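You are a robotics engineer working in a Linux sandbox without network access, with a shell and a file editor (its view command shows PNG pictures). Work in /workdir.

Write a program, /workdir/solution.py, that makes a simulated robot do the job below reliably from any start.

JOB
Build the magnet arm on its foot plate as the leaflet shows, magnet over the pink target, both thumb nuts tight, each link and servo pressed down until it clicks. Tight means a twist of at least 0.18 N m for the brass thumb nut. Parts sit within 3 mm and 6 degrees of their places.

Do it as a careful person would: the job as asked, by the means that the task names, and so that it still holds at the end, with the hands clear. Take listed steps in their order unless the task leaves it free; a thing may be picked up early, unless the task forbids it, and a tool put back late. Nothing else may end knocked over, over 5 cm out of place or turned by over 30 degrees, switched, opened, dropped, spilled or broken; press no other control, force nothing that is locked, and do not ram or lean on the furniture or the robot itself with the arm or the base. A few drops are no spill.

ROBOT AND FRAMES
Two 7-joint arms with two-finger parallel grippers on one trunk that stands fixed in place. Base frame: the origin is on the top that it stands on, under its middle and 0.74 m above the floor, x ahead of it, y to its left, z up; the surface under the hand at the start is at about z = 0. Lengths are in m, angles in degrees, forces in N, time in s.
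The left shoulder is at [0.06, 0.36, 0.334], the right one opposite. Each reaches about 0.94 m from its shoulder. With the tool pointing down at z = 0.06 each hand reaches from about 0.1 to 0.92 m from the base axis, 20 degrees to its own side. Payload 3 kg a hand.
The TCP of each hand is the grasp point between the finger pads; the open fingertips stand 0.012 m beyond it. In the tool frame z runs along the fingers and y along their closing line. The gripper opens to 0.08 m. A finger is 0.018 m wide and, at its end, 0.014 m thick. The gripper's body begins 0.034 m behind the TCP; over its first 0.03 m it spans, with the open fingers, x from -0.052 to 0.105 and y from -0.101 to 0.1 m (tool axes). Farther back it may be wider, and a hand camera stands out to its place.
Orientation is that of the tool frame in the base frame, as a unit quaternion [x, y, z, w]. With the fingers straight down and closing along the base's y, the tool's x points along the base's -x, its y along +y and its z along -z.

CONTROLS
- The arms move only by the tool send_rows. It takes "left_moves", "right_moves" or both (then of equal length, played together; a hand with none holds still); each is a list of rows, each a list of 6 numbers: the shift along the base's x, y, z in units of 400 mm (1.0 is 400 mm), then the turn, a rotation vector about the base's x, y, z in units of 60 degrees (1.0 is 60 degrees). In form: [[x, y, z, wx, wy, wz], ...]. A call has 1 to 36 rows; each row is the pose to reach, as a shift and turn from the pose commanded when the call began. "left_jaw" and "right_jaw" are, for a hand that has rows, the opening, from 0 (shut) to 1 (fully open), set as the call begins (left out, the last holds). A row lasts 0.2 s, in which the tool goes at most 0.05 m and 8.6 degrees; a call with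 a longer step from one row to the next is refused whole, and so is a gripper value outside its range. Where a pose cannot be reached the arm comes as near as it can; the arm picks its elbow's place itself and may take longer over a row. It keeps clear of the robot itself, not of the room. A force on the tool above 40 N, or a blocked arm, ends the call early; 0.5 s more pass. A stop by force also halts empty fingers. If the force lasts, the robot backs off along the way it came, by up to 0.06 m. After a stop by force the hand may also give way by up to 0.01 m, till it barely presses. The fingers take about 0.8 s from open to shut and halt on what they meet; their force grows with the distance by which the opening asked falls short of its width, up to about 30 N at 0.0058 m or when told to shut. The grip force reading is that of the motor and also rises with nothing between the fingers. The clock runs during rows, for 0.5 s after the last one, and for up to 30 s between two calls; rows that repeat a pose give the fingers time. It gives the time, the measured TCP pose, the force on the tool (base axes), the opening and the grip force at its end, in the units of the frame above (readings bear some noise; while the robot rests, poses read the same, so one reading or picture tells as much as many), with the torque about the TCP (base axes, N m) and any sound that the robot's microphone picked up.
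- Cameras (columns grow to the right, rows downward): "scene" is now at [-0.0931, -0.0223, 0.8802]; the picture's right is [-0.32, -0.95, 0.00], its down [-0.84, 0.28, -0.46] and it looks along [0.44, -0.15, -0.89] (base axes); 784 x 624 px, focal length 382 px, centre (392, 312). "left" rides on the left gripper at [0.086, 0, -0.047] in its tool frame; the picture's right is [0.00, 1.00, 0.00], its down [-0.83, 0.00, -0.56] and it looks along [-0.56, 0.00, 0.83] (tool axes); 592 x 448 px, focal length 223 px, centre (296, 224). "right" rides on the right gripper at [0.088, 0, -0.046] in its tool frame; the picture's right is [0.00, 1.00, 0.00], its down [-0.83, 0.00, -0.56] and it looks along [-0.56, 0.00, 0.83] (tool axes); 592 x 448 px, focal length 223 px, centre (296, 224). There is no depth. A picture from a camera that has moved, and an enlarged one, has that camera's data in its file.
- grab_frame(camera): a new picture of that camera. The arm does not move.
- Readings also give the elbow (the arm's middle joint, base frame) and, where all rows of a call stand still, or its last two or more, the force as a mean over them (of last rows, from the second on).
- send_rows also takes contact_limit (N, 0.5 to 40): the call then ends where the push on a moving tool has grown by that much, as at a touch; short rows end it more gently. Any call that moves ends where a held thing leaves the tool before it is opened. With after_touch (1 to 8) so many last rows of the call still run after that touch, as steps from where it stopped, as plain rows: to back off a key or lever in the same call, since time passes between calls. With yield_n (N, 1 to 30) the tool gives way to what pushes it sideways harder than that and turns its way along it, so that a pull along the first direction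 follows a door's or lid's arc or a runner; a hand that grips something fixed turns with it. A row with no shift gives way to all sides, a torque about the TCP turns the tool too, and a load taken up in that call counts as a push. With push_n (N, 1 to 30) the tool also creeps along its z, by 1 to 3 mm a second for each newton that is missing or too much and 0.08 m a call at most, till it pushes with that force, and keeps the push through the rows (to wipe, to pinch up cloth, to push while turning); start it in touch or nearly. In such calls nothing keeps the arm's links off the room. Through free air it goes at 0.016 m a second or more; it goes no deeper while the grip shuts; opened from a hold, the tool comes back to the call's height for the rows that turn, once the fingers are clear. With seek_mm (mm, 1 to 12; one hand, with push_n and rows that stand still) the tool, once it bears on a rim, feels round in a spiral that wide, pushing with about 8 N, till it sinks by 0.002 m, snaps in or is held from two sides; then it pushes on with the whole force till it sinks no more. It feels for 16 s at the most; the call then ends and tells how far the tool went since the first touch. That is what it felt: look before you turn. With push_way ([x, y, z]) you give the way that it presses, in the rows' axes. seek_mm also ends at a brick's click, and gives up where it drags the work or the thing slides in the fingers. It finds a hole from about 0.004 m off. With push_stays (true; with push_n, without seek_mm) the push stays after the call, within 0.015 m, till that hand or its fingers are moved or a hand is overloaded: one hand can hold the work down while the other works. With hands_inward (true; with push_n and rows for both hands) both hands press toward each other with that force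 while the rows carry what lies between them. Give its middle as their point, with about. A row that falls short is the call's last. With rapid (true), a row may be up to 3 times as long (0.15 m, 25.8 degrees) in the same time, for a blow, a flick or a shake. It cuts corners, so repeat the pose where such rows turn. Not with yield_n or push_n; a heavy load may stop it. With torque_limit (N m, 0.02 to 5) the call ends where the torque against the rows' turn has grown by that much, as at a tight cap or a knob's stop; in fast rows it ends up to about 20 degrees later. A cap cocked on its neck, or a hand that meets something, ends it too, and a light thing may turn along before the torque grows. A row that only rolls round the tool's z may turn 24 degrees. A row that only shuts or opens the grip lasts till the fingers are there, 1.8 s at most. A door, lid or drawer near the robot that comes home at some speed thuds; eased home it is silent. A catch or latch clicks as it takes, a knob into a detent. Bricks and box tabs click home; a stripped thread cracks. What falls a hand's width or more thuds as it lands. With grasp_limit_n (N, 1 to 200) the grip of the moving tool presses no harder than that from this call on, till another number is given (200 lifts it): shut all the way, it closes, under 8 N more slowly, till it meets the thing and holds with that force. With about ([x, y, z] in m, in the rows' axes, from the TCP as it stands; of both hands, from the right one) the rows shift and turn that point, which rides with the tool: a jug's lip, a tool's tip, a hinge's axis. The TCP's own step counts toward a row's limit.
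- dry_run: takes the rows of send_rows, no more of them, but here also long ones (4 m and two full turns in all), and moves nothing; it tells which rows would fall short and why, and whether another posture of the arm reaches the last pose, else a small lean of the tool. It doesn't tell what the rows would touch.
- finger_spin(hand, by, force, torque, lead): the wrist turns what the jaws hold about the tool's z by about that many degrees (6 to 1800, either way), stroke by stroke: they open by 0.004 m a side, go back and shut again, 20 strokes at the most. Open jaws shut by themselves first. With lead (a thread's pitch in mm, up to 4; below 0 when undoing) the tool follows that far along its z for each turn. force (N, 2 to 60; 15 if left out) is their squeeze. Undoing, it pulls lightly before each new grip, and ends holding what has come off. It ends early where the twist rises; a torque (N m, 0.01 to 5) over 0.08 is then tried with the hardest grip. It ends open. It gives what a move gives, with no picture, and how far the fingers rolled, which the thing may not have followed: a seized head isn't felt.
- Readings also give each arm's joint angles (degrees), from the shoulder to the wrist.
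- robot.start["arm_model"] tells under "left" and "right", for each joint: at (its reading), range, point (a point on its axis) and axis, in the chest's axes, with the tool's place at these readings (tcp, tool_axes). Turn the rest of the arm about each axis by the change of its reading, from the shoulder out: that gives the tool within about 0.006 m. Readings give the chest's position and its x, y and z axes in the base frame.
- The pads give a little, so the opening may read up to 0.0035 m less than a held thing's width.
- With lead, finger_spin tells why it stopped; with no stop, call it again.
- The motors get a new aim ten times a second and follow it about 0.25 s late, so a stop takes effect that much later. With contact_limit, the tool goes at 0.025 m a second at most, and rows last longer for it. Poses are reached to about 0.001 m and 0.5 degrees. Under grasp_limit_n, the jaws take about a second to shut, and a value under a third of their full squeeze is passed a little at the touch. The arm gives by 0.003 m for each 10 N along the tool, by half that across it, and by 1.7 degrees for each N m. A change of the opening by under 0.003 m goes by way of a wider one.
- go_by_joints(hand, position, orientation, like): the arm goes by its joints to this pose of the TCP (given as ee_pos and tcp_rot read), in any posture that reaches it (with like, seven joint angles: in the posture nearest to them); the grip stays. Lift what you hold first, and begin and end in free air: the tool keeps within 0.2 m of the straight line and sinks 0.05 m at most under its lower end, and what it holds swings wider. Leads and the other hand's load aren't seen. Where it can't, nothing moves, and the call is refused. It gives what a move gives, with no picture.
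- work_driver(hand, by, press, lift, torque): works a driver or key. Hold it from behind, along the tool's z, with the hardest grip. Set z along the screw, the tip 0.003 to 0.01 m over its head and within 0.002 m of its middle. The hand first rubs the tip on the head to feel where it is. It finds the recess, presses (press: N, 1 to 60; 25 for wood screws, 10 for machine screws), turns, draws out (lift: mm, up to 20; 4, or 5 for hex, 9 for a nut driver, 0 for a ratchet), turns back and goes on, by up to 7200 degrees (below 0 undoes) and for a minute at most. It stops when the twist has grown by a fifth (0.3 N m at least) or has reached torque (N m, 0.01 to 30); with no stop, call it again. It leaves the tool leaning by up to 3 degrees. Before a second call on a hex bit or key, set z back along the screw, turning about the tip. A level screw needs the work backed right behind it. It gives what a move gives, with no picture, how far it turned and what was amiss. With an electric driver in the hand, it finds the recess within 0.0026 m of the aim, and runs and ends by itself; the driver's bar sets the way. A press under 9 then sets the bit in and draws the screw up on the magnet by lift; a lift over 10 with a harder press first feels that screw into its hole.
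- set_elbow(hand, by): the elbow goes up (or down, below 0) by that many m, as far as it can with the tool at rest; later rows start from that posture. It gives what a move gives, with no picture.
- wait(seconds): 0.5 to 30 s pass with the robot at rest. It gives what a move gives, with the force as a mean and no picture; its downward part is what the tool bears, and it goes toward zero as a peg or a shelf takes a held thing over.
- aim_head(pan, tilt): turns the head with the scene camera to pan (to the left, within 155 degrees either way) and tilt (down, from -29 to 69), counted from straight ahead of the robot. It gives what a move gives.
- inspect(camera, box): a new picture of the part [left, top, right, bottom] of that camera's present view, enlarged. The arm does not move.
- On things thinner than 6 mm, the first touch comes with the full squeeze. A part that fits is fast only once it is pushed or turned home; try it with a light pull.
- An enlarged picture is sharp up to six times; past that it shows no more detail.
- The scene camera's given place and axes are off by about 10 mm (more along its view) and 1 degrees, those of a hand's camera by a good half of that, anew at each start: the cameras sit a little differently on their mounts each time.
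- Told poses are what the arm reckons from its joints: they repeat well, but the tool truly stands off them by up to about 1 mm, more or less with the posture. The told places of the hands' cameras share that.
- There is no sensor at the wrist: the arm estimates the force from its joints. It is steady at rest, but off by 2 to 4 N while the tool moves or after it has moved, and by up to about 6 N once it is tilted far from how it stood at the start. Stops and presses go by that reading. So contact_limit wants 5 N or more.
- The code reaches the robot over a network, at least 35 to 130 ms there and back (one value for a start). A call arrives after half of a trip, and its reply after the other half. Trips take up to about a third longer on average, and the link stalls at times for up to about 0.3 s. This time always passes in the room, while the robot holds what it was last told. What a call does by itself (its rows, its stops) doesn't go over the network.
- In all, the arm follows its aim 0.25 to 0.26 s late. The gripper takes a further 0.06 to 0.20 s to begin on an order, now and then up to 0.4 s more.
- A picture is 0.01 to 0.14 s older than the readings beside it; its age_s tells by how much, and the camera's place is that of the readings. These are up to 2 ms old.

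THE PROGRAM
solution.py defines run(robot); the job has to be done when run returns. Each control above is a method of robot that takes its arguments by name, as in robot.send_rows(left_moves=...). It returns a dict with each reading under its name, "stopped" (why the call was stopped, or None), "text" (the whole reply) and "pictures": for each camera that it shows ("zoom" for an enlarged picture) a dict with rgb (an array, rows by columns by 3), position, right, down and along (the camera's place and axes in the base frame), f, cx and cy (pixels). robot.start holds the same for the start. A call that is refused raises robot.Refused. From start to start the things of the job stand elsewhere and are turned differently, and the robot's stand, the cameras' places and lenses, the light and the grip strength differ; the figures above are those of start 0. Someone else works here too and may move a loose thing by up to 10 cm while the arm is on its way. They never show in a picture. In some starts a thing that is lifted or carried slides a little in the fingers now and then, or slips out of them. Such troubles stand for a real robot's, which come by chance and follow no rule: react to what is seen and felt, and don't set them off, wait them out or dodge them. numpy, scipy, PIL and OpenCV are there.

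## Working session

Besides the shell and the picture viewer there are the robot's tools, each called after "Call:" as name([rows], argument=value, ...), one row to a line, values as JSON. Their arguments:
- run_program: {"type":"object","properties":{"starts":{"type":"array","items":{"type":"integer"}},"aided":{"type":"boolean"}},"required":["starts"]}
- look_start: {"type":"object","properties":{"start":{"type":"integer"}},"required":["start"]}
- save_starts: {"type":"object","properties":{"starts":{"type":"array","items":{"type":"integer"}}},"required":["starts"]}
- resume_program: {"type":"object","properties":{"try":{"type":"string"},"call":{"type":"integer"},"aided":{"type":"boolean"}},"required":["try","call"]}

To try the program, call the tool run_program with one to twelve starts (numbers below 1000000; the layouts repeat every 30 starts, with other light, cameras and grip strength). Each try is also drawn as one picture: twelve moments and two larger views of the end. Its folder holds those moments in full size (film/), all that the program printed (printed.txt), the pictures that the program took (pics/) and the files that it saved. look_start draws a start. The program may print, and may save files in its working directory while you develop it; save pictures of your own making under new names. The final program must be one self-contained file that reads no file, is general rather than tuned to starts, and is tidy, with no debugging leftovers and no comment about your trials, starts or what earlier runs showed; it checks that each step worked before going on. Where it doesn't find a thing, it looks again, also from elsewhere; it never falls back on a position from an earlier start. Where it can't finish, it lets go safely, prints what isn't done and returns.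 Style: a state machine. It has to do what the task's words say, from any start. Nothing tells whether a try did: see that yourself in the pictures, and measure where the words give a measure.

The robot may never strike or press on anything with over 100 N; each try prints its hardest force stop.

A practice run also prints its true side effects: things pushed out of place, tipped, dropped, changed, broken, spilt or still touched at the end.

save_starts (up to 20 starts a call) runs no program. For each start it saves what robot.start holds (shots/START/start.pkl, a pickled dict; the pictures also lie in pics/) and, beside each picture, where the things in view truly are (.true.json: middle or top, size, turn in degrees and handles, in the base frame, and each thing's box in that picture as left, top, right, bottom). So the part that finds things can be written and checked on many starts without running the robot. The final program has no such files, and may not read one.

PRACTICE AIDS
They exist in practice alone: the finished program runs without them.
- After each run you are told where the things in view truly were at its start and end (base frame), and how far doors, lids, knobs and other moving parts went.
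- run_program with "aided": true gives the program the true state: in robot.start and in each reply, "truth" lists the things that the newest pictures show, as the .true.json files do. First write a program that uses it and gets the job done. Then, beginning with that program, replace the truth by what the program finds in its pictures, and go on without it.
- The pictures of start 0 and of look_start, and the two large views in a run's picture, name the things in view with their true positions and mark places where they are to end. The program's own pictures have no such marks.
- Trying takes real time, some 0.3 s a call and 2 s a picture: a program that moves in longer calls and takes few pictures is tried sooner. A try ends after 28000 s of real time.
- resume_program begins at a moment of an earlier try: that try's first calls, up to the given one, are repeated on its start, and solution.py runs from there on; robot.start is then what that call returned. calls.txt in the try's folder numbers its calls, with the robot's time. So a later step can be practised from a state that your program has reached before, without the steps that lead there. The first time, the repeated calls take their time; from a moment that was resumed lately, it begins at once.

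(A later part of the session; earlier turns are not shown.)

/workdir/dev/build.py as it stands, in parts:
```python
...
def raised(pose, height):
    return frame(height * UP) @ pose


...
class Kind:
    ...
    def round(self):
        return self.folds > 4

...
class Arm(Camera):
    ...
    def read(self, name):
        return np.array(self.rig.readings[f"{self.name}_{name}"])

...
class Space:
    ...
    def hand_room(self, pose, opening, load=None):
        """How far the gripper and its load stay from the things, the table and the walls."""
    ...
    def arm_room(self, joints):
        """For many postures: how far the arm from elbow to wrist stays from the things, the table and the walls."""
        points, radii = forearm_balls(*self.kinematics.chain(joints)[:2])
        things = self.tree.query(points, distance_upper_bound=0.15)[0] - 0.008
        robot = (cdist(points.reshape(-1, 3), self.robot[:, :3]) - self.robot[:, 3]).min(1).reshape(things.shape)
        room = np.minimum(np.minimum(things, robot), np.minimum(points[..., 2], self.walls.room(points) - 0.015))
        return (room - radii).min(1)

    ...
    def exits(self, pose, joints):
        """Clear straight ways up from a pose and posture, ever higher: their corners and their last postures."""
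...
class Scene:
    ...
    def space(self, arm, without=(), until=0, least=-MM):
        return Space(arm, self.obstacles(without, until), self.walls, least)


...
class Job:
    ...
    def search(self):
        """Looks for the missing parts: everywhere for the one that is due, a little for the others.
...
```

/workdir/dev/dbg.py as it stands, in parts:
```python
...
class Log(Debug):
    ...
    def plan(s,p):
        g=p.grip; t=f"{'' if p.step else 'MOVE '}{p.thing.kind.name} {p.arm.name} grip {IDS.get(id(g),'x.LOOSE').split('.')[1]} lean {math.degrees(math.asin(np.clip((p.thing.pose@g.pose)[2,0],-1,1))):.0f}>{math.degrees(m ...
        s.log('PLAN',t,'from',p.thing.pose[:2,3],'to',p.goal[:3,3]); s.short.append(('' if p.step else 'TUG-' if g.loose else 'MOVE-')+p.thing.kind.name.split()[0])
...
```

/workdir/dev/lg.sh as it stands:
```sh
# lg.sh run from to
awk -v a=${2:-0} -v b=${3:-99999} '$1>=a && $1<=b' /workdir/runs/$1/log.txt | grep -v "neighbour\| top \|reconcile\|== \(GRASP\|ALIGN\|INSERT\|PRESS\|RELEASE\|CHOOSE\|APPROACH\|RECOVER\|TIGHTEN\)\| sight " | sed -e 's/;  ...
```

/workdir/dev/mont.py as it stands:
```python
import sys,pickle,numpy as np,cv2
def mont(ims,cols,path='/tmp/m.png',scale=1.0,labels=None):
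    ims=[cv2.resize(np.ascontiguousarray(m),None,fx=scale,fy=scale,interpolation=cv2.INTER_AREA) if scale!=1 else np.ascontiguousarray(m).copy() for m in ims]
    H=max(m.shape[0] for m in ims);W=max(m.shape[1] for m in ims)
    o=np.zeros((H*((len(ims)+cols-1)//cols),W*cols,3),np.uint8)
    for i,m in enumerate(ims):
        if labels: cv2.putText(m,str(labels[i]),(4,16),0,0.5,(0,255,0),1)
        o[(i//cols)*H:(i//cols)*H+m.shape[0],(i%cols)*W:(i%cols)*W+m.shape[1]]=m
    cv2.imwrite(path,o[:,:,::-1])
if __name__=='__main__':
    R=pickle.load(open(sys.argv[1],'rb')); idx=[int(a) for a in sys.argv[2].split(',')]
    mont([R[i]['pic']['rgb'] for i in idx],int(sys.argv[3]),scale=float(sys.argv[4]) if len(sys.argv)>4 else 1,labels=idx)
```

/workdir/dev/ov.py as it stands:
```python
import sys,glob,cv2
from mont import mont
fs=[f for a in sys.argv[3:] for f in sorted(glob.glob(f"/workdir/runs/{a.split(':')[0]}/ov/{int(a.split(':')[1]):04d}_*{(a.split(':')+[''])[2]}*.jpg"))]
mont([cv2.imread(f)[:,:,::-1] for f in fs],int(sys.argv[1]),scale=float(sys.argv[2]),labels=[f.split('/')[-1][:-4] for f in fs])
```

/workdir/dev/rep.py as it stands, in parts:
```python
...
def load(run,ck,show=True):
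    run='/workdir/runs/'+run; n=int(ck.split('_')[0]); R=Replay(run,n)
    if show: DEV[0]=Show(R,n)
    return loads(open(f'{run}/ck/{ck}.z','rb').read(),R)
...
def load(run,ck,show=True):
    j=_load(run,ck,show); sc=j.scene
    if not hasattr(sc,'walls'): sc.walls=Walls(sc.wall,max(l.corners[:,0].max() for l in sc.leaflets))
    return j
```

```bash
cd /workdir; cat > dev/_a.py <<'E'
import glob,re,os
rows=[]
for f in sorted(glob.glob('/workdir/runs/02[4-9]_*/log.txt')+glob.glob('/workdir/runs/03*/log.txt')):
    L=open(f).read().splitlines(); kind=None
    for i,l in enumerate(L):
        if ' PLAN ' in l: kind=l.split('PLAN ')[1]; 
        if kind and re.search(r' (mouth|slide|push[.0-9]*|short|seek) off',l) and not('coil' in kind or 'core' in kind):
            t=int(l.split()[1][:-1])
            if 'mouth' in l:
                rows.append([re.split(' left| right',kind)[0],f.split('/')[-2]]); t0=t
            m=re.search(r' ([\w.]+) off (\[[^\]]*\])',l)
            if rows: rows[-1].append(m.group(1)+('!' if 'stopped' in L[i-1] or 'row ' in L[i-1] else '')+('*' if 'snap' in L[i-1] else '')+(m.group(2) if m.group(1)=='mouth' else m.group(2).split(',')[-1][:-1].join('()'))+(f'{t-t0}s' if m.group(1)=='seek' else ''))
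from collections import Counter
C=Counter()
for r in sorted(rows):
    if any('seek' in x for x in r) or 'bracket' in r[0]: print(*r)
    else: C[r[0],' '.join(re.sub(r'[\[(].*','',x) for x in r[2:])]+=1
for k,v in sorted(C.items()): print(k,v)
E
python -B dev/_a.py
```

```text
base servo 024_start30 mouth![-0.3,-0.,12.6] seek!(0.3)6s push(0.383)
base servo 024_start41 mouth![0.5,0.6,11.6] seek(-0.7)18s push(-0.7)
blue magnet bracket 024_start30 mouth![-0.4,-0.5,9.6] seek!*(-0.)2s
blue magnet bracket 024_start38 mouth[-0.6,-0.1,6.7] slide!*(-0.033)
blue magnet bracket 024_start40 mouth![-0.1,-0.3,9.] slide!*(0.362)
blue magnet bracket 025_start31 mouth![0.2,-0.4,9.5] slide!*(-0.112)
blue magnet bracket 025_start32 mouth[0.2,0.,5.5] slide!*(0.383)
blue magnet bracket 025_start35 mouth[0.2,0.1,6.] slide!*(0.246)
blue magnet bracket 025_start36 mouth[-0.3,-0.2,6.7] slide!*(-0.317)
blue magnet bracket 025_start39 mouth![0.3,-0.5,9.8] seek!*(0.6)2s
blue magnet bracket 025_start46 mouth![0.2,-0.4,10.2] seek!*(0.1)3s
blue magnet bracket 026_start60 mouth![0.3,-0.3,8.1] slide!*(-0.394) push(0.4)
blue magnet bracket 026_start62 mouth![0.1,0.5,11.] seek!*(0.6)3s
blue magnet bracket 026_start72 mouth[-0.6,-0.2,5.9] slide!*(0.866)
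blue magnet bracket 031_start100 mouth![0.7,-0.3,9.8] seek!*(-0.392)3s slide!(1.1) push(1.1)
blue magnet bracket 031_start103 mouth[-0.4,-0.1,5.4] slide*(-0.327)
blue magnet bracket 031_start106 mouth[-0.2,-0.3,5.9] slide!*(0.258)
blue magnet bracket 031_start109 mouth[0.7,-0.,6.6] slide!*(-0.048)
blue magnet bracket 031_start90 mouth[-0.3,-0.4,6.1] slide!*(0.15)
blue magnet bracket 031_start93 mouth[-0.3,-0.3,6.] slide!*(0.004)
blue magnet bracket 031_start94 mouth[0.2,-0.7,6.5] slide!*(-0.54)
blue magnet bracket 031_start97 mouth[0.2,0.,6.] slide!*(0.276)
blue magnet bracket 031_start98 mouth![-0.6,-0.3,8.5] slide!*(-0.85)
brass thumb nut 024_start30 mouth![0.,-0.2,6.7] seek!(6.6)5s
brass thumb nut 024_start36 mouth![0.,-0.3,8.] seek!(4.4)5s
brass thumb nut 024_start40 mouth![0.1,0.3,8.7] seek!(5.7)6s
brass thumb nut 024_start46 mouth![0.1,-0.4,6.6] seek!(6.5)6s
brass thumb nut 024_start46 mouth![0.4,-0.1,9.7] seek!(6.7)5s
brass thumb nut 025_start31 mouth![0.4,0.5,9.5] seek!(6.2)6s
brass thumb nut 025_start40 mouth![-0.6,-0.,8.] seek!(5.8)5s
brass thumb nut 025_start46 mouth![0.3,0.4,8.9] seek!(5.7)5s
brass thumb nut 031_start100 mouth![-0.2,-0.3,8.4] seek!(6.)4s
brass thumb nut 031_start90 mouth![0.7,-0.1,8.3] seek!(5.1)5s
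brass thumb nut 031_start94 mouth![-0.1,0.1,8.4] seek!(6.4)7s
elbow servo 031_start90 mouth![0.3,-0.1,10.9] seek!*(0.8)4s
elbow servo 031_start98 mouth![-0.4,-0.9,10.5] seek!*(0.9)3s
grey turntable 025_start35 mouth![0.1,-0.2,4.9] seek!*(0.539)1s
grey turntable 025_start36 mouth![0.3,-0.1,6.] seek!*(0.795)2s
grey turntable 025_start41 mouth![0.3,-0.3,5.6] seek!*(0.856)3s
grey turntable 026_start60 mouth![0.1,-0.2,6.3] seek!*(1.4)3s slide!*(0.6)
grey turntable 031_start100 mouth![0.2,-0.6,6.3] seek!*(1.2)3s
grey turntable 031_start94 mouth![0.4,0.3,6.5] seek!*(1.4)3s
shoulder servo 024_start38 mouth![-0.,0.3,10.1] seek!*(0.158)3s
shoulder servo 025_start31 mouth![-0.5,-0.,10.] seek!*(0.37)2s
shoulder servo 025_start39 mouth![-0.4,-0.4,10.5] seek!*(0.2)4s
shoulder servo 025_start46 mouth![-0.4,-0.3,9.9] seek!*(-0.1)3s
shoulder servo 026_start62 mouth![0.4,-0.7,10.2] seek!*(-0.539)3s
shoulder servo 031_start94 mouth![-0.2,0.1,10.2] seek!*(-0.3)4s
shoulder servo 031_start97 mouth![0.8,0.1,10.7] seek!*(0.3)4s
('base servo', 'mouth slide! push') 28
('brass thumb nut', 'mouth') 2
('brass thumb nut', 'mouth!') 45
('brass thumb nut', 'mouth! slide!*') 1
('elbow servo', 'mouth slide!*') 16
('elbow servo', 'mouth slide*') 2
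('elbow servo', 'mouth! slide! push0.4 push0.7*') 1
('elbow servo', 'mouth! slide!*') 2
('grey turntable', 'mouth slide!*') 13
('grey turntable', 'mouth! slide!*') 2
('grey turntable', 'mouth!*') 2
('grey turntable', 'mouth!* slide!') 1
('grey turntable', 'mouth*') 1
('red link', 'mouth slide!*') 23
('shoulder servo', 'mouth slide!*') 16
('yellow link', 'mouth slide!*') 22
```

```bash
cd /workdir; cat dev/ed.py; cat > dev/_a.py <<'E'
from rep import *
j=load('031_start109','584_ALIGN',False)
R=j.rig.robot
for n in range(583,587):
    r=R.rec[n]; a=r[2]; print(n,r[1],{k:(np.array(v)[-1]*[400,400,400,60,60,60] if 'moves' in k else v) for k,v in a.items()}, r[3].get('left_ee_pos'), r[3].get('left_joint angles'), r[3].get('left_ft_force'))
arm=j.plan.arm; sp=j.scene.space(arm)
print(arm.pose, arm.load.pose)
for t in j.scene.built: print(t.kind.name,t.middle)
print(sp.hand_room(arm.pose,arm.width,arm.load))
for c,q in sp.exits(arm.pose,arm.joints): print([p[:3,3] for p in c],q, sp.arm_room(q[None]))
E
cd dev; export OMP_NUM_THREADS=1 OPENBLAS_NUM_THREADS=1; python -B _a.py; ls ../runs/031_start109/film; sh lg.sh 031_start109 545 577
```

```text
def sub(p,a,b):
    p='/workdir/src/'+p; s=open(p).read(); assert s.count(a)==1,(p,s.count(a),a); open(p,'w').write(s.replace(a,b))
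def between(p,a,b,new):
    """replace from the start of a up to (not including) b"""
    p='/workdir/src/'+p; s=open(p).read(); assert s.count(a)==1,(p,s.count(a),a); i=s.index(a); k=s.index(b,i) if b else len(s); open(p,'w').write(s[:i]+new+s[k:])
583 send_rows {'left_moves': array([0., 0., 0., 0., 0., 0.]), 'left_jaw': 0.0} [0.3926, -0.1093, 0.0704] [37.0, 54.8, 17.4, 76.6, 2.0, 93.5, -157.6] [-0.4, 0.1, 3.1]
584 send_rows {'left_moves': array([ 0.,  0., 25.,  0.,  0.,  0.])} [0.3926, -0.1093, 0.0956] [36.4, 52.3, 18.1, 77.4, 2.3, 95.3, -157.1] [-2.4, 0.3, 1.1]
585 send_rows {'left_moves': array([  0.,   0., 220.,   0.,   0.,   0.])} [0.3922, -0.1091, 0.3163] [35.0, 38.9, 21.0, 67.6, 6.6, 117.9, -152.4] [-0.7, 0.2, 1.0]
586 go_by_joints {'hand': 'left', 'position': [0.3552602873251801, -0.10973753362385395, 0.3308492424049175], 'like': [59.25817125214022, 34.29643594277089, -1.2753557435024252, 69.18888366467569, -0.8800879981537905, 121.50023776385348, -182.2054149046127], 'orientation': [0.8002058105722623, -0.46176189894756625, -0.3314560994287869, -0.1912680411312365]} [0.3556, -0.11, 0.3306] [56.7, 34.4, 2.4, 69.1, -2.1, 121.6, -180.8] [0.6, -0.5, 0.9]
[[ 0.6  -0.5  -0.62  0.39]
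 [-0.34 -0.87  0.36 -0.11]
 [-0.72 -0.01 -0.69  0.1 ]
 [ 0.    0.    0.    1.  ]] [[ 0.61 -0.35 -0.71  0.04]
 [-0.5  -0.87  0.   -0.  ]
 [-0.61  0.35 -0.71  0.04]
 [ 0.    0.    0.    1.  ]]
foot plate [ 0.35 -0.02  0.03]
base servo [0.35 0.03 0.04]
brass thumb nut [0.35 0.07 0.06]
brass thumb nut [ 0.35 -0.01  0.06]
grey turntable [0.35 0.03 0.06]
shoulder servo [0.35 0.03 0.09]
red link [0.35 0.03 0.14]
elbow servo [0.35 0.03 0.21]
yellow link [ 0.35 -0.01  0.22]
blue magnet bracket [ 0.35 -0.09  0.24]
0.013033740643826246
[array([ 0.39, -0.11,  0.1 ])] [  36.4   52.3   18.1   77.4    2.3   95.3 -157.1] [0.03]
[array([ 0.39, -0.11,  0.1 ]), array([ 0.39, -0.11,  0.14])] [  35.93   48.56   18.73   77.84    3.04   98.44 -156.46] [0.03]
[array([ 0.39, -0.11,  0.1 ]), array([ 0.39, -0.11,  0.18])] [  35.51   45.36   19.3    77.32    3.84  102.06 -155.78] [0.02]
[array([ 0.39, -0.11,  0.1 ]), array([ 0.39, -0.11,  0.22])] [  35.2    42.69   19.82   75.87    4.63  106.05 -155.01] [0.03]
[array([ 0.39, -0.11,  0.1 ]), array([ 0.39, -0.11,  0.27])] [  35.     40.2    20.39   72.66    5.6   111.57 -153.85] [0.06]
[array([ 0.39, -0.11,  0.1 ]), array([ 0.39, -0.11,  0.32])] [  35.09   38.85   20.89   67.62    6.53  117.75 -152.34] [0.08]
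[array([ 0.39, -0.11,  0.1 ]), array([ 0.39, -0.11,  0.38])] [  35.8    39.33   21.42   58.15    7.61  126.41 -149.78] [0.08]
[array([ 0.39, -0.11,  0.1 ]), array([ 0.39, -0.11,  0.45])] [  40.18   49.75   22.32   29.38    8.57  143.9  -143.34] [0.07]
00_0s.png
01_62s.png
02_87s.png
03_119s.png
04_169s.png
05_239s.png
06_298s.png
07_410s.png
08_563s.png
09_733s.png
10_814s.png
11_914s.png
546 810s fit right red coil 0.73 n358 x6.9 tilt 0.3 err [-0.188,-0.634,-0.204] yaw 6.0
548 814s down off [0.633,0.859,0.405] 0.2deg F [-0.6,0.1,-0.9] T [0.02,-0.01,0.4] w 38.1
549 815s shut off [0.333,0.759,0.305] 0.4deg F [-0.8,0.1,-0.8] T [0.03,-0.01,0.35] w 26.2 0.027
552 821s DROP hover red coil [0.389,-0.107,0.298]
553 822s send_rows {right_jaw: 0.4775} None heard: thud
554 823s TROUBLE the red coil slipped out of the right hand
557 828s == SEARCH 
559 828s fit right red coil 0.24 n265 x5.5 tilt 2.4 err [-28.2,-4.3,207.7] yaw 8.0 seat 1
571 840s fit left red coil 0.27 n29 x3.7 tilt 14.7 err [-38.6,-1.8,191.7] yaw 8.0 seat 1
572 840s PLAN red coil left grip 83 lean -45>-45 tilt 1>0>0 cost 18.1 short 0.0 caution 1.0 from [0.39,-0.109] to [0.354,-0.107,0.2]
577 850s fit left red coil 0.73 n388 x4.8 tilt 0.6 err [0.463,-0.3,0.032] yaw 8.0
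```

```bash
cd /workdir; cat > dev/_a.py <<'E'
from rep import *
j=load('031_start109','584_ALIGN',False)
arm=j.plan.arm; sp=j.scene.space(arm)
print([round(1000*sp.hand_room(raised(arm.pose,h),arm.width,arm.load),1) for h in np.arange(0.08,0.22,0.005)])
print([round(1000*sp.hand_room(raised(arm.pose,h),arm.width),1) for h in np.arange(0.08,0.22,0.005)])
print(np.linspace(0,.22,2+int(.22/.03)))
import timeit
print(timeit.timeit(lambda: sp.hand_room(raised(arm.pose,.1),arm.width,arm.load),number=100)*10,'ms', len(sp.spheres))
E
cd dev; export OMP_NUM_THREADS=1 OPENBLAS_NUM_THREADS=1; python -B _a.py; cat ../src/c_shapes.py | sed -n '60,181p'
```

```text
[np.float64(12.4), np.float64(14.0), np.float64(17.0), np.float64(20.4), np.float64(23.1), np.float64(20.0), np.float64(17.7), np.float64(15.5), np.float64(13.1), np.float64(10.1), np.float64(6.5), np.float64(2.9), np.float64(3.1), np.float64(3.6), np.float64(2.5), np.float64(5.9), np.float64(7.3), np.float64(7.2), np.float64(7.1), np.float64(7.1), np.float64(7.0), np.float64(6.9), np.float64(6.8), np.float64(6.8), np.float64(6.9), np.float64(6.8), np.float64(8.4), np.float64(12.0), np.float64(16.4)]
[np.float64(12.4), np.float64(14.0), np.float64(17.0), np.float64(20.4), np.float64(23.9), np.float64(21.0), np.float64(18.7), np.float64(15.5), np.float64(13.1), np.float64(10.1), np.float64(6.5), np.float64(2.9), np.float64(3.1), np.float64(3.6), np.float64(2.5), np.float64(5.9), np.float64(9.3), np.float64(12.8), np.float64(16.3), np.float64(19.7), np.float64(100.0), np.float64(100.0), np.float64(100.0), np.float64(100.0), np.float64(100.0), np.float64(100.0), np.float64(100.0), np.float64(100.0), np.float64(100.0)]
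[0.   0.03 0.06 0.08 0.11 0.14 0.17 0.19 0.22]
3.3410621299844934 ms 17747
        ray = self.axes @ eye - start
        with np.errstate(divide="ignore", invalid="ignore"):
            near = (np.r_[self.a.min(0), self.low] - start) / ray
            far = (np.r_[self.a.max(0), self.high] - start) / ray
            enter, leave = np.minimum(near, far).max(1), np.maximum(near, far).min(1)
            hidden = (enter <= leave) & (leave > 0) & (enter < 1)
            start, ray, side = start[hidden], ray[hidden], self.b - self.a
            dx, dy = self.a[:, 0] - start[:, :1], self.a[:, 1] - start[:, 1:2]
            cross = ray[:, :1] * side[:, 1] - ray[:, 1:2] * side[:, 0]
            t = (dx * side[:, 1] - dy * side[:, 0]) / cross
            s = (dx * ray[:, 1:2] - dy * ray[:, :1]) / cross
            z = start[:, 2:] + t * ray[:, 2:]
            hit = ((t > 0) & (s >= 0) & (s <= 1) & (z > self.low) & (z < self.high)).any(1)
            for height in (self.low, self.high):
                t = (height - start[:, 2]) / ray[:, 2]
                hit |= (t > 0) & self.covers(start + t[:, None] * ray)
        hidden[hidden] = hit
        return hidden

    def edges(self):
        """Rows of: the two ends, the two faces' normals, edge radius, and whether the faces meet smoothly."""
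        def outward(a, b):
            return self.lift(unit(b - a)[:, ::-1] * (1, -1), 0.0)

        side, previous = outward(self.a, self.b), outward(self.before, self.a)
        axis, none = np.tile(self.axes[2], (len(side), 1)), np.zeros(len(side))
        smooth = dot(side, previous) > 0.88
        convex = dot(previous, self.lift(self.b - self.a, 0.0)) < 0
        rims = [np.c_[self.lift(self.a, height), self.lift(self.b, height), side, sign * axis, none + self.soft, none]
                for height, sign in ((self.low, -1), (self.high, 1))]
        uprights = np.c_[self.lift(self.a, self.low), self.lift(self.a, self.high), side, previous,
                         self.soft * (convex & ~smooth), smooth]
        return np.concatenate(rims + [uprights])

    def skin(self, step):
        """Points just outside the faces."""
        def ticks(low, high):
            count = math.ceil((high - low) / step)
            return low + (np.arange(count) + 0.5) * (high - low) / count

        flat = np.stack(np.meshgrid(*map(ticks, self.a.min(0), self.a.max(0))), -1).reshape(-1, 2)
        flat = flat[self.covers(flat)]
        rim = np.concatenate([a + np.outer(ticks(0, math.dist(a, b)), unit(b - a))
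                              + 0.03 * MM * unit(b - a)[::-1] * (1, -1) for a, b in zip(self.a, self.b)])
        return np.concatenate([self.lift(flat, self.low - 0.03 * MM), self.lift(flat, self.high + 0.03 * MM)]
                              + [self.lift(rim, height) for height in ticks(self.low, self.high)])


class Shape:
    """A union of prisms, with painted points on its skin and points along the edges that a camera can see."""

    STEP = 0.7 * MM

    def __init__(self, *prisms, grain=2 * MM):
        self.prisms = prisms
        self.corners = np.concatenate([prism.corners() for prism in prisms])
        self.low, self.high = self.corners.min(0), self.corners.max(0)
        self.middle = (self.low + self.high) / 2
        self.radius = np.linalg.norm(self.corners - self.middle, axis=1).max()
        table = np.concatenate([prism.edges() for prism in prisms])
        counts = np.maximum(1, np.round(np.linalg.norm(table[:, 3:6] - table[:, :3], axis=1) / self.STEP)).astype(int)
        self.edge = np.repeat(np.arange(len(table)), counts)
        self.share = np.concatenate([(np.arange(n) + 0.5) / n for n in counts])
        self.table = table
        self.keep(self.creases())
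        skins = [prism.skin(grain) for prism in prisms]
        skins = [skin[self.paints_at(skin) == ""] for skin in skins]
        self.skin = np.concatenate(skins)
        self.paints = np.repeat([prism.paint for prism in prisms], list(map(len, skins)))
        cloud = np.r_[self.points, self.skin]
        self.cloud = cloud[thinned(cloud, 2.5 * grain)]

    def keep(self, chosen):
        self.edge, self.share = self.edge[chosen], self.share[chosen]
        rows = self.table[self.edge]
        self.points = rows[:, :3] + self.share[:, None] * (rows[:, 3:6] - rows[:, :3])
        self.tangents = unit(rows[:, 3:6] - rows[:, :3])
        self.first, self.second = rows[:, 6:9], rows[:, 9:12]
        self.soft, self.smooth = rows[:, 12], rows[:, 13] > 0

    def paints_at(self, points):
        paints = np.full(len(points), "", object)
        for prism in self.prisms:
            paints[prism.contains(points)] = prism.paint
        return paints

    def creases(self):
        """Which edge points are neither buried nor on a flat seam between prisms of one paint."""
        self.keep(slice(None))
        across = np.where(self.smooth[:, None], np.cross(self.first, self.tangents), self.second)
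        around = np.stack([self.paints_at(self.points + 0.04 * MM * (i * self.first + j * across))
                           for i in (1, -1) for j in (1, -1)], 1)
        solid = (around != "").sum(1)
        kinds = np.array([len(set(row) - {""}) for row in around])
        self.inset = solid > 1
        wanted = (solid < 4) & (self.smooth | (solid != 2) | (kinds > 1))
        self.table[self.edge[wanted & self.inset & ~self.smooth], 12] = 0.0
        return wanted

    def hides(self, points, eye):
        hidden = np.zeros(len(points), bool)
        for prism in self.prisms:
            hidden[~hidden] = prism.hides(points[~hidden], eye)
        return hidden

    def seen_from(self, eye, every=1):
        """The edge points visible from an eye (own frame): their numbers and places."""
        chosen = np.arange(0, len(self.points), every)
        sight = unit(eye - self.points[chosen])
        one, two = dot(sight, self.first[chosen]), dot(sight, self.second[chosen])
        outline = one * two < 0
        wanted = outline | (~self.smooth[chosen] & (np.minimum(one, two) > 0))
        chosen, sight, outline = chosen[wanted], sight[wanted], outline[wanted]
        bisector = self.first[chosen] + self.second[chosen]
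        clear = ~self.hides(self.points[chosen] + 0.25 * MM * sight + 0.01 * MM * bisector, eye)
        sideways = unit(np.cross(sight, self.tangents[chosen]))
        sideways *= np.sign(dot(sideways, bisector))[:, None]
        bulge = np.where(outline[:, None], sideways, unit(bisector))
        points = self.points[chosen] + self.soft[chosen, None] * (bulge - bisector)
        return chosen[clear], points[clear]
```

```bash
cd /workdir/dev; sh lg.sh 031_start93 622 660; echo; sh lg.sh 031_start97 418 450; echo; sh lg.sh 031_start98 945 975; python -B ov.py 3 0.6 031_start93:636 031_start97:429 031_start98:959
```

```text
625 992s fit right yellow link 0.85 n1236 x2.8 tilt 0.2 err [0.212,0.457,0.582] yaw 0.5
628 994s fit right yellow link 0.82 n1234 x3.2 tilt 0.4 err [0.243,0.423,0.811] yaw 0.5
630 997s down off [0.996,-0.316,0.368] 0.3deg F [1.1,-1.4,0.9] T [0.08,0.17,-0.09] w 39.8
631 998s shut off [0.996,-0.316,0.468] 0.3deg F [1.4,-1.3,1.1] T [0.06,0.19,-0.09] w 28.1 0.0288
636 1007s fit right yellow link 0.56 n452 x3.3 tilt 0.8 err [-0.128,0.26,0.888] yaw 0.3 truetilt 1 moved [0.1,0.,0.1,-4.1,-8.2,-5.2]
636 1007s fit right elbow servo 0.00 n0 x1.5 tilt 0.0 err [-0.479,0.211,-0.5] yaw 0.1 moved [0.,0.,0.,0.,0.,0.]
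636 1007s TROUBLE the elbow servo is not to be made out
638 1009s fit right yellow link 0.58 n436 x3.3 tilt 0.4 err [-0.3,0.,1.] yaw 0.3 truetilt 1 moved [0.1,-0.1,0.,-1.4,-1.3,0.9]
638 1009s fit right elbow servo 0.00 n0 x1.5 tilt 0.0 err [-0.479,0.211,-0.5] yaw 0.1 moved [0.,0.,0.,0.,0.,0.]
638 1009s TROUBLE the elbow servo is not to be made out
640 1011s fit right yellow link 0.61 n442 x3.3 tilt 0.3 err [-0.6,0.2,1.] yaw -0.2 moved [-0.1,0.1,0.3,-0.3,0.9,1.2]
640 1011s fit right elbow servo 0.00 n0 x1.5 tilt 0.0 err [-0.479,0.211,-0.5] yaw 0.1 moved [0.,0.,0.,0.,0.,0.]
640 1011s TROUBLE the elbow servo is not to be made out
642 1017s go_by_joints {hand: right} stopped (right hand): the held thing left the tool; the commanded pose is now the measured one heard: thud
642 1017s TROUBLE the yellow link slipped out of the right hand
644 1020s == SEARCH 
646 1020s PLAN yellow link left grip 0 lean -0>0 tilt 0>0>0 cost 7.1 short 0.0 caution 1.0 from [0.203,0.032] to [0.354,0.039,0.206]
655 1040s fit left yellow link 0.81 n1202 x2.7 tilt 0.3 err [0.5,1.7,0.7] yaw -0.4
658 1043s fit left yellow link 0.84 n1210 x3.2 tilt 0.2 err [0.6,1.7,0.6] yaw -0.4
660 1047s down off [-0.015,-0.102,0.218] 0.2deg F [2.7,-0.6,-1.4] T [-0.26,0.38,0.16] w 39.5

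419 629s fit left yellow link 0.89 n994 x2.6 tilt 0.2 err [0.6,1.4,0.5] yaw -0.5
422 634s fit left yellow link 0.89 n994 x2.9 tilt 0.4 err [0.6,1.3,0.8] yaw -0.5
424 637s down off [0.106,-0.015,-0.568] 0.1deg F [-0.8,-0.8,0.] T [-0.05,-0.13,0.16] w 40.0
425 638s shut off [0.006,0.085,-0.468] 0.0deg F [0.1,-0.9,0.8] T [-0.02,-0.1,0.2] w 28.5 0.0288
429 646s fit left yellow link 0.86 n657 x3.0 tilt 0.3 err [0.7,1.,0.7] yaw -0.6 moved [-1.4,-0.7,-0.8,2.2,-5.1,4.6]
429 646s fit left elbow servo 0.00 n0 x1.5 tilt 0.0 err [-0.315,0.793,-0.5] yaw 0.1 moved [0.,0.,0.,0.,0.,0.]
429 646s TROUBLE the elbow servo is not to be made out
431 648s fit left yellow link 0.87 n657 x3.1 tilt 0.3 err [0.8,1.4,0.1] yaw 0.2 moved [0.1,0.2,0.,-0.4,0.7,2.4]
431 648s fit left elbow servo 0.00 n0 x1.5 tilt 0.0 err [-0.315,0.793,-0.5] yaw 0.1 moved [0.,0.,0.,0.,0.,0.]
431 648s TROUBLE the elbow servo is not to be made out
433 649s fit left yellow link 0.87 n647 x3.1 tilt 0.3 err [0.6,1.1,1.] yaw 0.2 moved [-0.2,0.,-0.3,-0.2,2.3,0.6]
433 649s fit left elbow servo 0.00 n0 x1.5 tilt 0.0 err [-0.315,0.793,-0.5] yaw 0.1 moved [0.,0.,0.,0.,0.,0.]
433 649s TROUBLE the elbow servo is not to be made out
436 656s fit left yellow link 0.84 n673 x3.0 tilt 0.4 err [0.583,0.667,0.464] yaw -0.2 moved [1.3,-0.6,0.5,1.4,-0.5,-3.2]
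436 656s == SET_DOWN 
439 660s send_rows {contact_limit: 6} row 4 (left hand): TOUCH
439 660s set off [0.496,-0.128,-0.218] 0.2deg F [-1.,0.,-0.1] T [0.01,-0.1,0.18] w 28.2
442 663s fit left yellow link 0.90 n994 x2.7 tilt 0.3 err [-0.359,0.908,0.996] yaw -0.6
442 663s PLAN yellow link left grip 3 lean 30>30 tilt 0>0>0 cost 17.6 short 0.0 caution 1.0 from [0.167,-0.063] to [0.354,-0.011,0.206]
447 672s fit left yellow link 0.89 n1027 x2.5 tilt 0.3 err [0.164,0.983,0.776] yaw -0.6
450 676s fit left yellow link 0.95 n729 x2.7 tilt 0.3 err [0.379,0.748,0.696] yaw -0.6

948 1372s fit right steel core 0.66 n384 x3.6 tilt 86.2 err [-0.386,0.165,0.573] yaw -28.0 truetilt 87
951 1374s fit right steel core 0.65 n384 x4.1 tilt 86.2 err [-0.288,-0.021,0.388] yaw -29.3 truetilt 87
953 1377s down off [0.368,-0.12,-0.162] 0.6deg F [1.4,1.2,-0.9] T [-0.25,0.,-0.08] w 24.8
954 1378s shut off [0.368,-0.12,-0.162] 0.6deg F [1.4,0.7,-1.1] T [-0.16,0.02,-0.09] w 13.5 0.014
959 1388s fit right steel core 0.76 n324 x3.0 tilt 0.4 err [0.013,-0.376,0.497] yaw -0.1 moved [0.2,0.3,0.7,3.6,2.9,-8.2]
959 1388s fit right red coil 0.00 n0 x5.1 tilt 0.0 err [2.,1.8,-0.4] yaw 4.1 moved [0.,0.,0.,0.,0.,0.]
959 1388s TROUBLE the red coil is not to be made out
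961 1389s fit right steel core 0.79 n324 x3.0 tilt 0.4 err [-0.4,-0.,1.2] yaw -0.4 truetilt 1 moved [-0.2,-0.1,0.,-4.3,2.,-1.2]
961 1389s fit right red coil 0.00 n0 x4.9 tilt 0.0 err [2.,1.8,-0.4] yaw 4.1 moved [0.,0.,0.,0.,0.,0.]
961 1389s TROUBLE the red coil is not to be made out
963 1390s fit right steel core 0.79 n324 x3.0 tilt 0.3 err [-0.666,0.039,0.956] yaw -0.7 moved [0.1,-0.2,-0.1,8.3,2.4,1.7]
963 1390s fit right red coil 0.00 n0 x5.0 tilt 0.0 err [2.,1.8,-0.4] yaw 4.1 moved [0.,0.,0.,0.,0.,0.]
963 1390s TROUBLE the red coil is not to be made out
965 1392s fit right steel core 0.75 n324 x3.0 tilt 0.1 err [-0.309,-0.136,0.587] yaw -0.6 moved [0.,-0.1,0.2,-5.5,3.2,-0.6]
965 1392s fit right red coil 0.00 n0 x5.1 tilt 0.0 err [2.,1.8,-0.4] yaw 4.1 moved [0.,0.,0.,0.,0.,0.]
965 1392s TROUBLE the red coil is not to be made out
```

View /tmp/m.png

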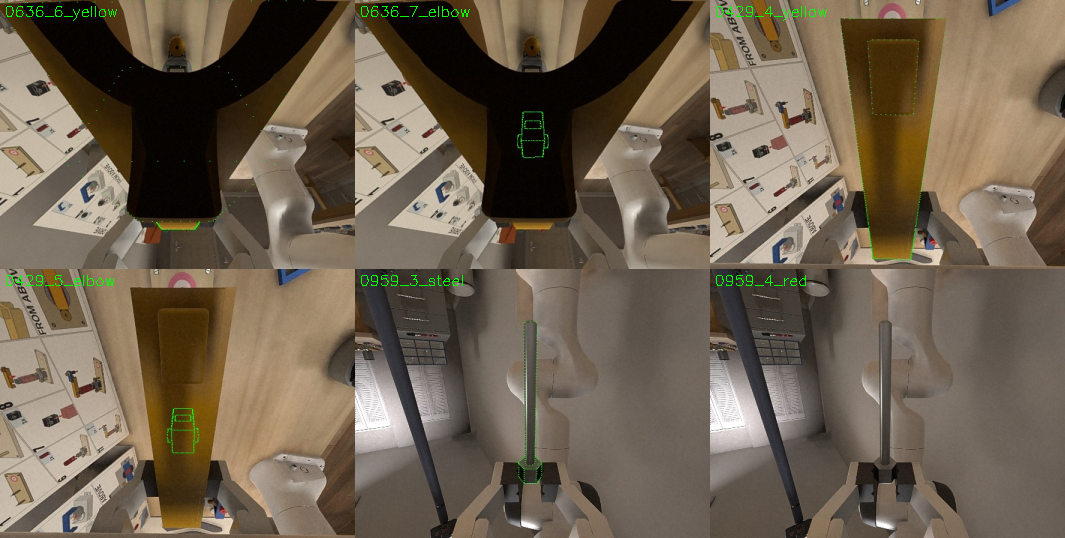

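```bash
cd /workdir/dev; grep -n "sight\|PLAN yellow" ../runs/031_start93/log.txt | tail -22 | head -12; grep "sight\|PLAN yellow" ../runs/031_start97/log.txt | awk '$1>410 && $1<470'; grep "sight\|PLAN" ../runs/031_start98/log.txt | awk '$1>935 && $1<990'; cat ../src/e_fitting.py; cat ../src/a_geometry.py | sed -n '60,113p'
```

```text
107:164 312s sight [-0.41,-0.03,-0.42,-0.46,-0.75,-0.76]
127:184 344s sight [-0.45,-0.53,-0.55,-0.65,-0.81,-0.9]
152:218 393s sight [-0.97,-0.92,-0.9,-0.9,-0.88,-0.88]
198:318 540s sight [-0.97,-0.92,-0.9,-0.9,-0.89,-0.88]
238:410 691s sight [-0.6,-0.8,-0.66,-0.67,-0.81,-0.82]
261:438 726s sight [-0.98,-0.93,-0.91,-0.91,-0.9,-0.9]
280:458 766s sight [-0.98,-0.93,-0.91,-0.91,-0.9,-0.9]
318:506 830s sight [-0.88,-0.94,-0.78,-0.76,-0.9,-0.9]
337:529 868s sight [-0.96]
353:556 908s sight [-0.88,-0.94,-0.78,-0.76,-0.9,-0.9]
376:584 939s sight [-0.98,-0.93,-0.91,-0.91,-0.9,-0.9]
398:613 976s sight [-0.98]
414 615s PLAN yellow link left grip 7 lean -0>0 tilt 0>0>0 cost 14.6 short 0.0 caution 1.0 from [0.167,-0.063] to [0.354,-0.011,0.206]
426 640s sight [0.23,0.27]
429 646s sight [0.22,0.26]
431 648s sight [0.21,0.26]
433 649s sight [-0.95]
442 663s PLAN yellow link left grip 3 lean 30>30 tilt 0>0>0 cost 17.6 short 0.0 caution 1.0 from [0.167,-0.063] to [0.354,-0.011,0.206]
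454 682s sight [0.18,0.23,-0.1,-0.1,-0.09,-0.07]
944 1364s PLAN steel magnet core right grip p117 lean 11>-75 tilt 86>0>0 cost 16.8 short 0.008 caution 1.0 from [0.458,-0.363] to [0.354,-0.107,0.179]
955 1380s sight [-0.96,-0.91,-0.89,-0.89,-0.88,-0.87]
959 1388s sight [-0.97,-0.92,-0.9,-0.89,-0.88,-0.88]
961 1389s sight [-0.96,-0.91,-0.9,-0.89,-0.88,-0.87]
963 1390s sight [-0.96,-0.91,-0.9,-0.89,-0.88,-0.88]
# ---------------------------------------------------------------- pictures and pose fitting

class View:
    """A picture with its camera's pose (x right, y down, z along the view)."""

    def __init__(self, picture, correction=np.eye(4)):
        axes = np.array([picture[name] for name in ("right", "down", "along")]).T
        self.told = frame(picture["position"], Rotation.from_matrix(axes).as_matrix())
        self.pose = self.told @ correction
        self.rgb = picture["rgb"]
        self.f, self.centre = picture["f"], np.array([picture["cx"], picture["cy"]]) - 0.5
        self.size = np.array(self.rgb.shape[1::-1])
        self.smooth = cv2.GaussianBlur(self.rgb.astype(np.float32), (0, 0), 1.0)
        self.brightness = float(np.median(self.smooth[::4, ::4]))

    @property
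    def eye(self):
        return self.pose[:3, 3]

    def pixels(self, points):
        local = (np.asarray(points) - self.eye) @ self.pose[:3, :3]
        return self.centre + self.f * local[..., :2] / np.maximum(local[..., 2:], 1e-3)

    def shows(self, pixels, margin=0):
        return ((pixels >= margin) & (pixels < self.size - 1 - margin)).all(-1)

    def scale(self, point):
        """Pixels for each metre at a point."""
        return self.f / max((point - self.eye) @ self.pose[:3, 2], 1e-3)

    def box_around(self, points, margin):
        """The part of this picture, in its own proportions, that shows the points."""
        pixels = np.clip(self.pixels(points), 0, self.size)
        low, high = pixels.min(0), pixels.max(0)
        extent = high - low + 2 * margin * self.scale(np.mean(points, 0))
        half = self.size * np.clip((extent / self.size).max(), 1 / 6, 1) / 2
        middle = np.clip((low + high) / 2, half, self.size - half)
        return np.r_[middle - half, middle + half]

    def covered(self, things, spheres, paints=None):
        """The pixels taken by some things, or by their pieces of some paints, and by spheres (centre and radius).
        The plate's board counts as table."""
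        mask = np.zeros(self.rgb.shape[:2], np.uint8)
        outlines = [carry(thing.pose, prism.corners()) for thing in things for prism in thing.shape.prisms
                    if prism is not PLATE.shape.prisms[0] and (not paints or prism.paint in paints)]
        globe = unit([way for way in np.ndindex(3, 3, 3) if way != (1, 1, 1)] - np.ones(3)) * 1.05
        for corners in outlines + [sphere[:3] + sphere[3] * globe for sphere in spheres]:
            if ((corners - self.eye) @ self.pose[:3, 2]).min() > 0.01:
                cv2.fillConvexPoly(mask, cv2.convexHull(np.round(self.pixels(corners)).astype(np.int32)), 1)
        return mask


def sample(image, pixels):
    pixels = pixels.astype(np.float32)
    return cv2.remap(image, pixels[..., 0], pixels[..., 1], cv2.INTER_LINEAR, borderMode=cv2.BORDER_REPLICATE)


def hidden_by(things, points, eye):
    points = points + 0.3 * MM * unit(eye - points)
    hidden = np.zeros(len(points), bool)
    for thing in things:
        back = inverse(thing.pose)
        hidden[~hidden] = thing.shape.hides(carry(back, points[~hidden]), carry(back, eye))
    return hidden


@dataclass
class Fit:
    """A fitted pose; the share of the shape's edge points that the picture shows; how firmly they fix the pose;
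    how many are in view; and for a round thing, how far it is truly turned from that pose about its own axis."""
    pose: np.ndarray
    score: float = 0.0
    weight: np.ndarray = field(default_factory=lambda: np.zeros((6, 6)))
    count: int = 0
    spin: float = 0.0


class EdgeMatch:
    """A shape's visible edge points in a view, with the picture's edges found across each."""

    def __init__(self, view, shape, pose, reach, blockers=(), most=900):
        every = max(1, int(len(shape.points) / (3 * most)), int(2.5 / (view.scale(pose[:3, 3]) * shape.STEP)))
        chosen, points = shape.seen_from(carry(inverse(pose), view.eye), every)
        world = carry(pose, points)
        wanted = view.shows(view.pixels(world), 3)
        wanted[wanted] = ~hidden_by(blockers, world[wanted], view.eye)
        self.view, self.chosen, self.points = view, chosen[wanted], points[wanted]
        self.origin = view.pixels(world[wanted])
        step = view.pixels(carry(pose, self.points + 0.1 * MM * shape.tangents[self.chosen])) - self.origin
        self.across = unit(step)[:, ::-1] * (1, -1)
        if len(self.points):
            self.find_edges(int(reach) + 2, unit(step))

    def find_edges(self, reach, along):
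        offsets = np.arange(-reach - 1, reach + 2)
        lines = self.origin[:, None] + offsets[:, None] * self.across[:, None]
        taps = [sample(self.view.smooth, lines + shift * along[:, None]) for shift in (-2, 0, 2)]
        profile = sum(taps) / 3
        slope = np.linalg.norm(profile[:, 2:] - profile[:, :-2], axis=2) / 2
        drift = np.linalg.norm(taps[2] - taps[0], axis=2)[:, 2:-2] / 4
        left, mid, right = slope[:, :-2], slope[:, 1:-1], slope[:, 2:]
        peak = (mid > left) & (mid >= right)
        self.offsets = offsets[2:-2] + 0.5 * (left - right) / np.minimum(left - 2 * mid + right, -1e-9) * peak
        faint = 0.02 * (profile[:, 2:-2].mean(2) + 0.25 * self.view.brightness + 5)
        self.strength = peak * mid ** 2 / (mid ** 2 + faint ** 2 + (3 * drift) ** 2)

    def shifts(self, pose):
        return dot(self.view.pixels(carry(pose, self.points)) - self.origin, self.across)

    def pull(self, pose, width):
        """For each point: how far the picture's edge lies from it (pixels), and how much that counts."""
        apart = self.offsets - self.shifts(pose)[:, None]
        votes = self.strength * np.exp(-0.5 * (apart / width) ** 2)
        total = votes.sum(1)
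        return (votes * apart).sum(1) / (total + 1e-9), total / (total + 0.35)

    def slopes(self, pose):
        """Change of each point's shift with a small motion of the shape in its own frame."""
        to_camera = inverse(self.view.pose) @ pose
        local = carry(to_camera, self.points)
        gradient = np.c_[self.across, -dot(self.across, local[:, :2]) / local[:, 2]] * self.view.f / local[:, 2:]
        gradient = gradient @ to_camera[:3, :3]
        return np.c_[gradient, np.cross(self.points, gradient)]

    def score(self, pose, width):
        apart = self.offsets - self.shifts(pose)[:, None]
        return float((self.strength * np.exp(-0.5 * (apart / width) ** 2)).max(1).mean())


def stiffness(pose, shift, tilt, axes=np.eye(3), spinless=False):
    """A prior on a pose: spreads of its shift (mm) and turn (degrees) along `axes`, in its own frame."""
    own = pose[:3, :3].T @ axes
    prior = np.zeros((6, 6))
    prior[:3, :3] = own @ np.diag((np.array(shift) * MM) ** -2.0) @ own.T
    prior[3:, 3:] = own @ np.diag(np.radians(tilt) ** -2.0) @ own.T
    prior[5, 5] += 1e8 * spinless
    return prior


def fit_pose(view, shape, guess, reach, prior, blockers=(), most=900):
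    """Moves a shape until its edges lie on the picture's, searching `reach` metres around the guess."""
    pose, scale = guess, view.scale(carry(guess, shape.middle))
    width = max(reach * scale / 1.5, 1.5)
    widths = list(np.geomspace(width, 1.2, 2 + int(math.log(width / 1.2) / math.log(1.8))))
    for width in widths:
        match = EdgeMatch(view, shape, pose, 3 * width, blockers, most if width < 3 else most // 2)
        if len(match.points) < 15:
            return Fit(guess)
        for _ in range(6):
            error, trust = match.pull(pose, width)
            slopes = match.slopes(pose)
            weight = trust * min(1.0, 60 / len(trust)) / (0.5 * width) ** 2
            normal = slopes.T @ (weight[:, None] * slopes)
            step = np.linalg.solve(normal + prior, slopes.T @ (weight * error) - prior @ untwist(inverse(guess) @ pose))
            pose = pose @ twist(step)
    return Fit(pose, match.score(pose, max(1.0, 0.2 * MM * scale)), normal, len(trust))


def best_fit(view, kind, guesses, reach, prior, blockers=(), most=900):
    """The best of the fits from some guesses, in doubt an upright one; `prior` gives the prior for each guess.
    A round thing keeps its guess's heading."""
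    if kind is NUT and view.scale(guesses[0][:3, 3]) < 4000:
        kind = PLAIN_NUT
    fits = []
    for guess in guesses:
        for phase in (0, 7, -7) if kind is NUT else (0,):
            start = guess @ turn("z", phase)
            fits.append(fit_pose(view, kind.shape, start, reach, prior(start), blockers, most))
            if kind.folds >= 12:
                fits[-1].spin = heading(inverse(guess) @ fits[-1].pose)
                fits[-1].pose = fits[-1].pose @ turn("z", -fits[-1].spin)
    return max(fits, key=lambda fit: fit.score + 0.03 * (tilt(fit.pose) < 8))


    return frame(height * UP) @ pose


def backed(pose, distance):
    """A tool pose drawn back along its fingers."""
    return pose @ frame(-distance * UP)


def heading(pose):
    """Direction of a pose's x axis on the table, in degrees."""
    return math.degrees(math.atan2(pose[1, 0], pose[0, 0]))


def tilt(pose):
    """Angle between a pose's z axis and the vertical, in degrees."""
    return math.degrees(math.acos(min(1.0, max(-1.0, pose[2, 2]))))


def lean(tool):
    """Angle between a tool's fingers and straight down, in degrees."""
    return 180 - tilt(tool)


def gap(a, b):
    """Distance (m) and angle (degrees) between two poses."""
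    six = untwist(inverse(a) @ b)
    return np.linalg.norm(six[:3]), math.degrees(np.linalg.norm(six[3:]))


def unit(vectors):
    vectors = np.asarray(vectors, float)
    return vectors / np.maximum(np.linalg.norm(vectors, axis=-1, keepdims=True), 1e-12)


def dot(a, b):
    return np.sum(a * b, axis=-1)


def tool_down(position, yaw):
    """A tool pose with the fingers straight down and the camera's side toward `yaw`."""
    return frame(position) @ turn("z", yaw) @ turn("x", 180)


def level(pose):
    """The upright pose at the same place and heading."""
    return frame(pose[:3, 3]) @ turn("z", heading(pose))


def thinned(points, spacing):
    """The numbers of the first points in each cell of a grid."""
    cells = np.floor(points / spacing).astype(np.int64) @ 4099 ** np.arange(points.shape[1])
    return np.unique(cells, return_index=True)[1]
```

```bash
cd /workdir/dev; grep -n "TROUBLE\|PLAN\|DROP" ../runs/031_start91/log.txt | cut -c1-200
```

```text
42:66 130s PLAN MOVE elbow servo left grip 0 lean 0>0 tilt 0>0>0 cost 1.7 short 0.0 caution 1.0 from [0.453,0.031] to [0.4,0.41,0.]
53:83 159s TROUBLE the elbow servo slipped out of the left hand
58:88 163s PLAN base servo right grip 0 lean 0>0 tilt 0>0>0 cost 2.1 short 0.0 caution 1.0 from [0.327,0.237] to [0.355,0.03,0.013]
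84:117 207s PLAN brass thumb nut left grip 2 lean 0>0 tilt 0>0>0 cost 2.0 short 0.0 caution 1.0 from [0.368,-0.236] to [0.355,0.073,0.049]
91:128 223s TROUBLE the brass thumb nut is not where it was
96:133 228s PLAN brass thumb nut left grip 2 lean -1>0 tilt 1>0>0 cost 4.0 short 0.0 caution 1.0 from [0.397,-0.176] to [0.355,0.073,0.049]
136:224 368s PLAN MOVE brass thumb nut left grip 33 lean -20>-20 tilt 0>0>0 cost 15.4 short 0.0 caution 1.0 from [0.202,-0.092] to [0.36,-0.23,0.]
149:239 396s TROUBLE the brass thumb nut slipped out of the left hand
155:245 400s PLAN MOVE brass thumb nut left grip p1482 lean -30>50 tilt 180>100>90 cost 31.1 short 0.0 caution 1.0 from [0.328,-0.169] to [0.363,-0.225,0.015]
162:250 422s PLAN brass thumb nut left grip 10 lean -0>0 tilt 0>0>0 cost 9.7 short 0.0 caution 1.0 from [0.328,-0.169] to [0.355,-0.013,0.049]
168:255 433s TROUBLE there is no room to grasp the brass thumb nut
172:258 439s PLAN MOVE brass thumb nut right grip LOOSE lean 16>16 tilt 0>0>0 cost 8.6 short 0.0 caution 1.0 from [0.328,-0.17] to [0.36,-0.23,0.]
188:281 475s TROUBLE no hand can bring the brass thumb nut to its seat
194:286 495s PLAN MOVE brass thumb nut right grip p1873 lean 0>-0 tilt 180>180>180 cost 9.7 short 0.0 caution 1.0 from [0.36,-0.23] to [0.52,-0.39,0.016]
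199:290 511s TROUBLE no hand can bring the brass thumb nut to its seat
205:299 535s PLAN MOVE brass thumb nut right grip p1873 lean 0>-0 tilt 180>180>180 cost 10.5 short 0.0 caution 1.0 from [0.358,-0.231] to [0.52,-0.39,0.016]
210:307 556s TROUBLE no hand can bring the brass thumb nut to its seat
```

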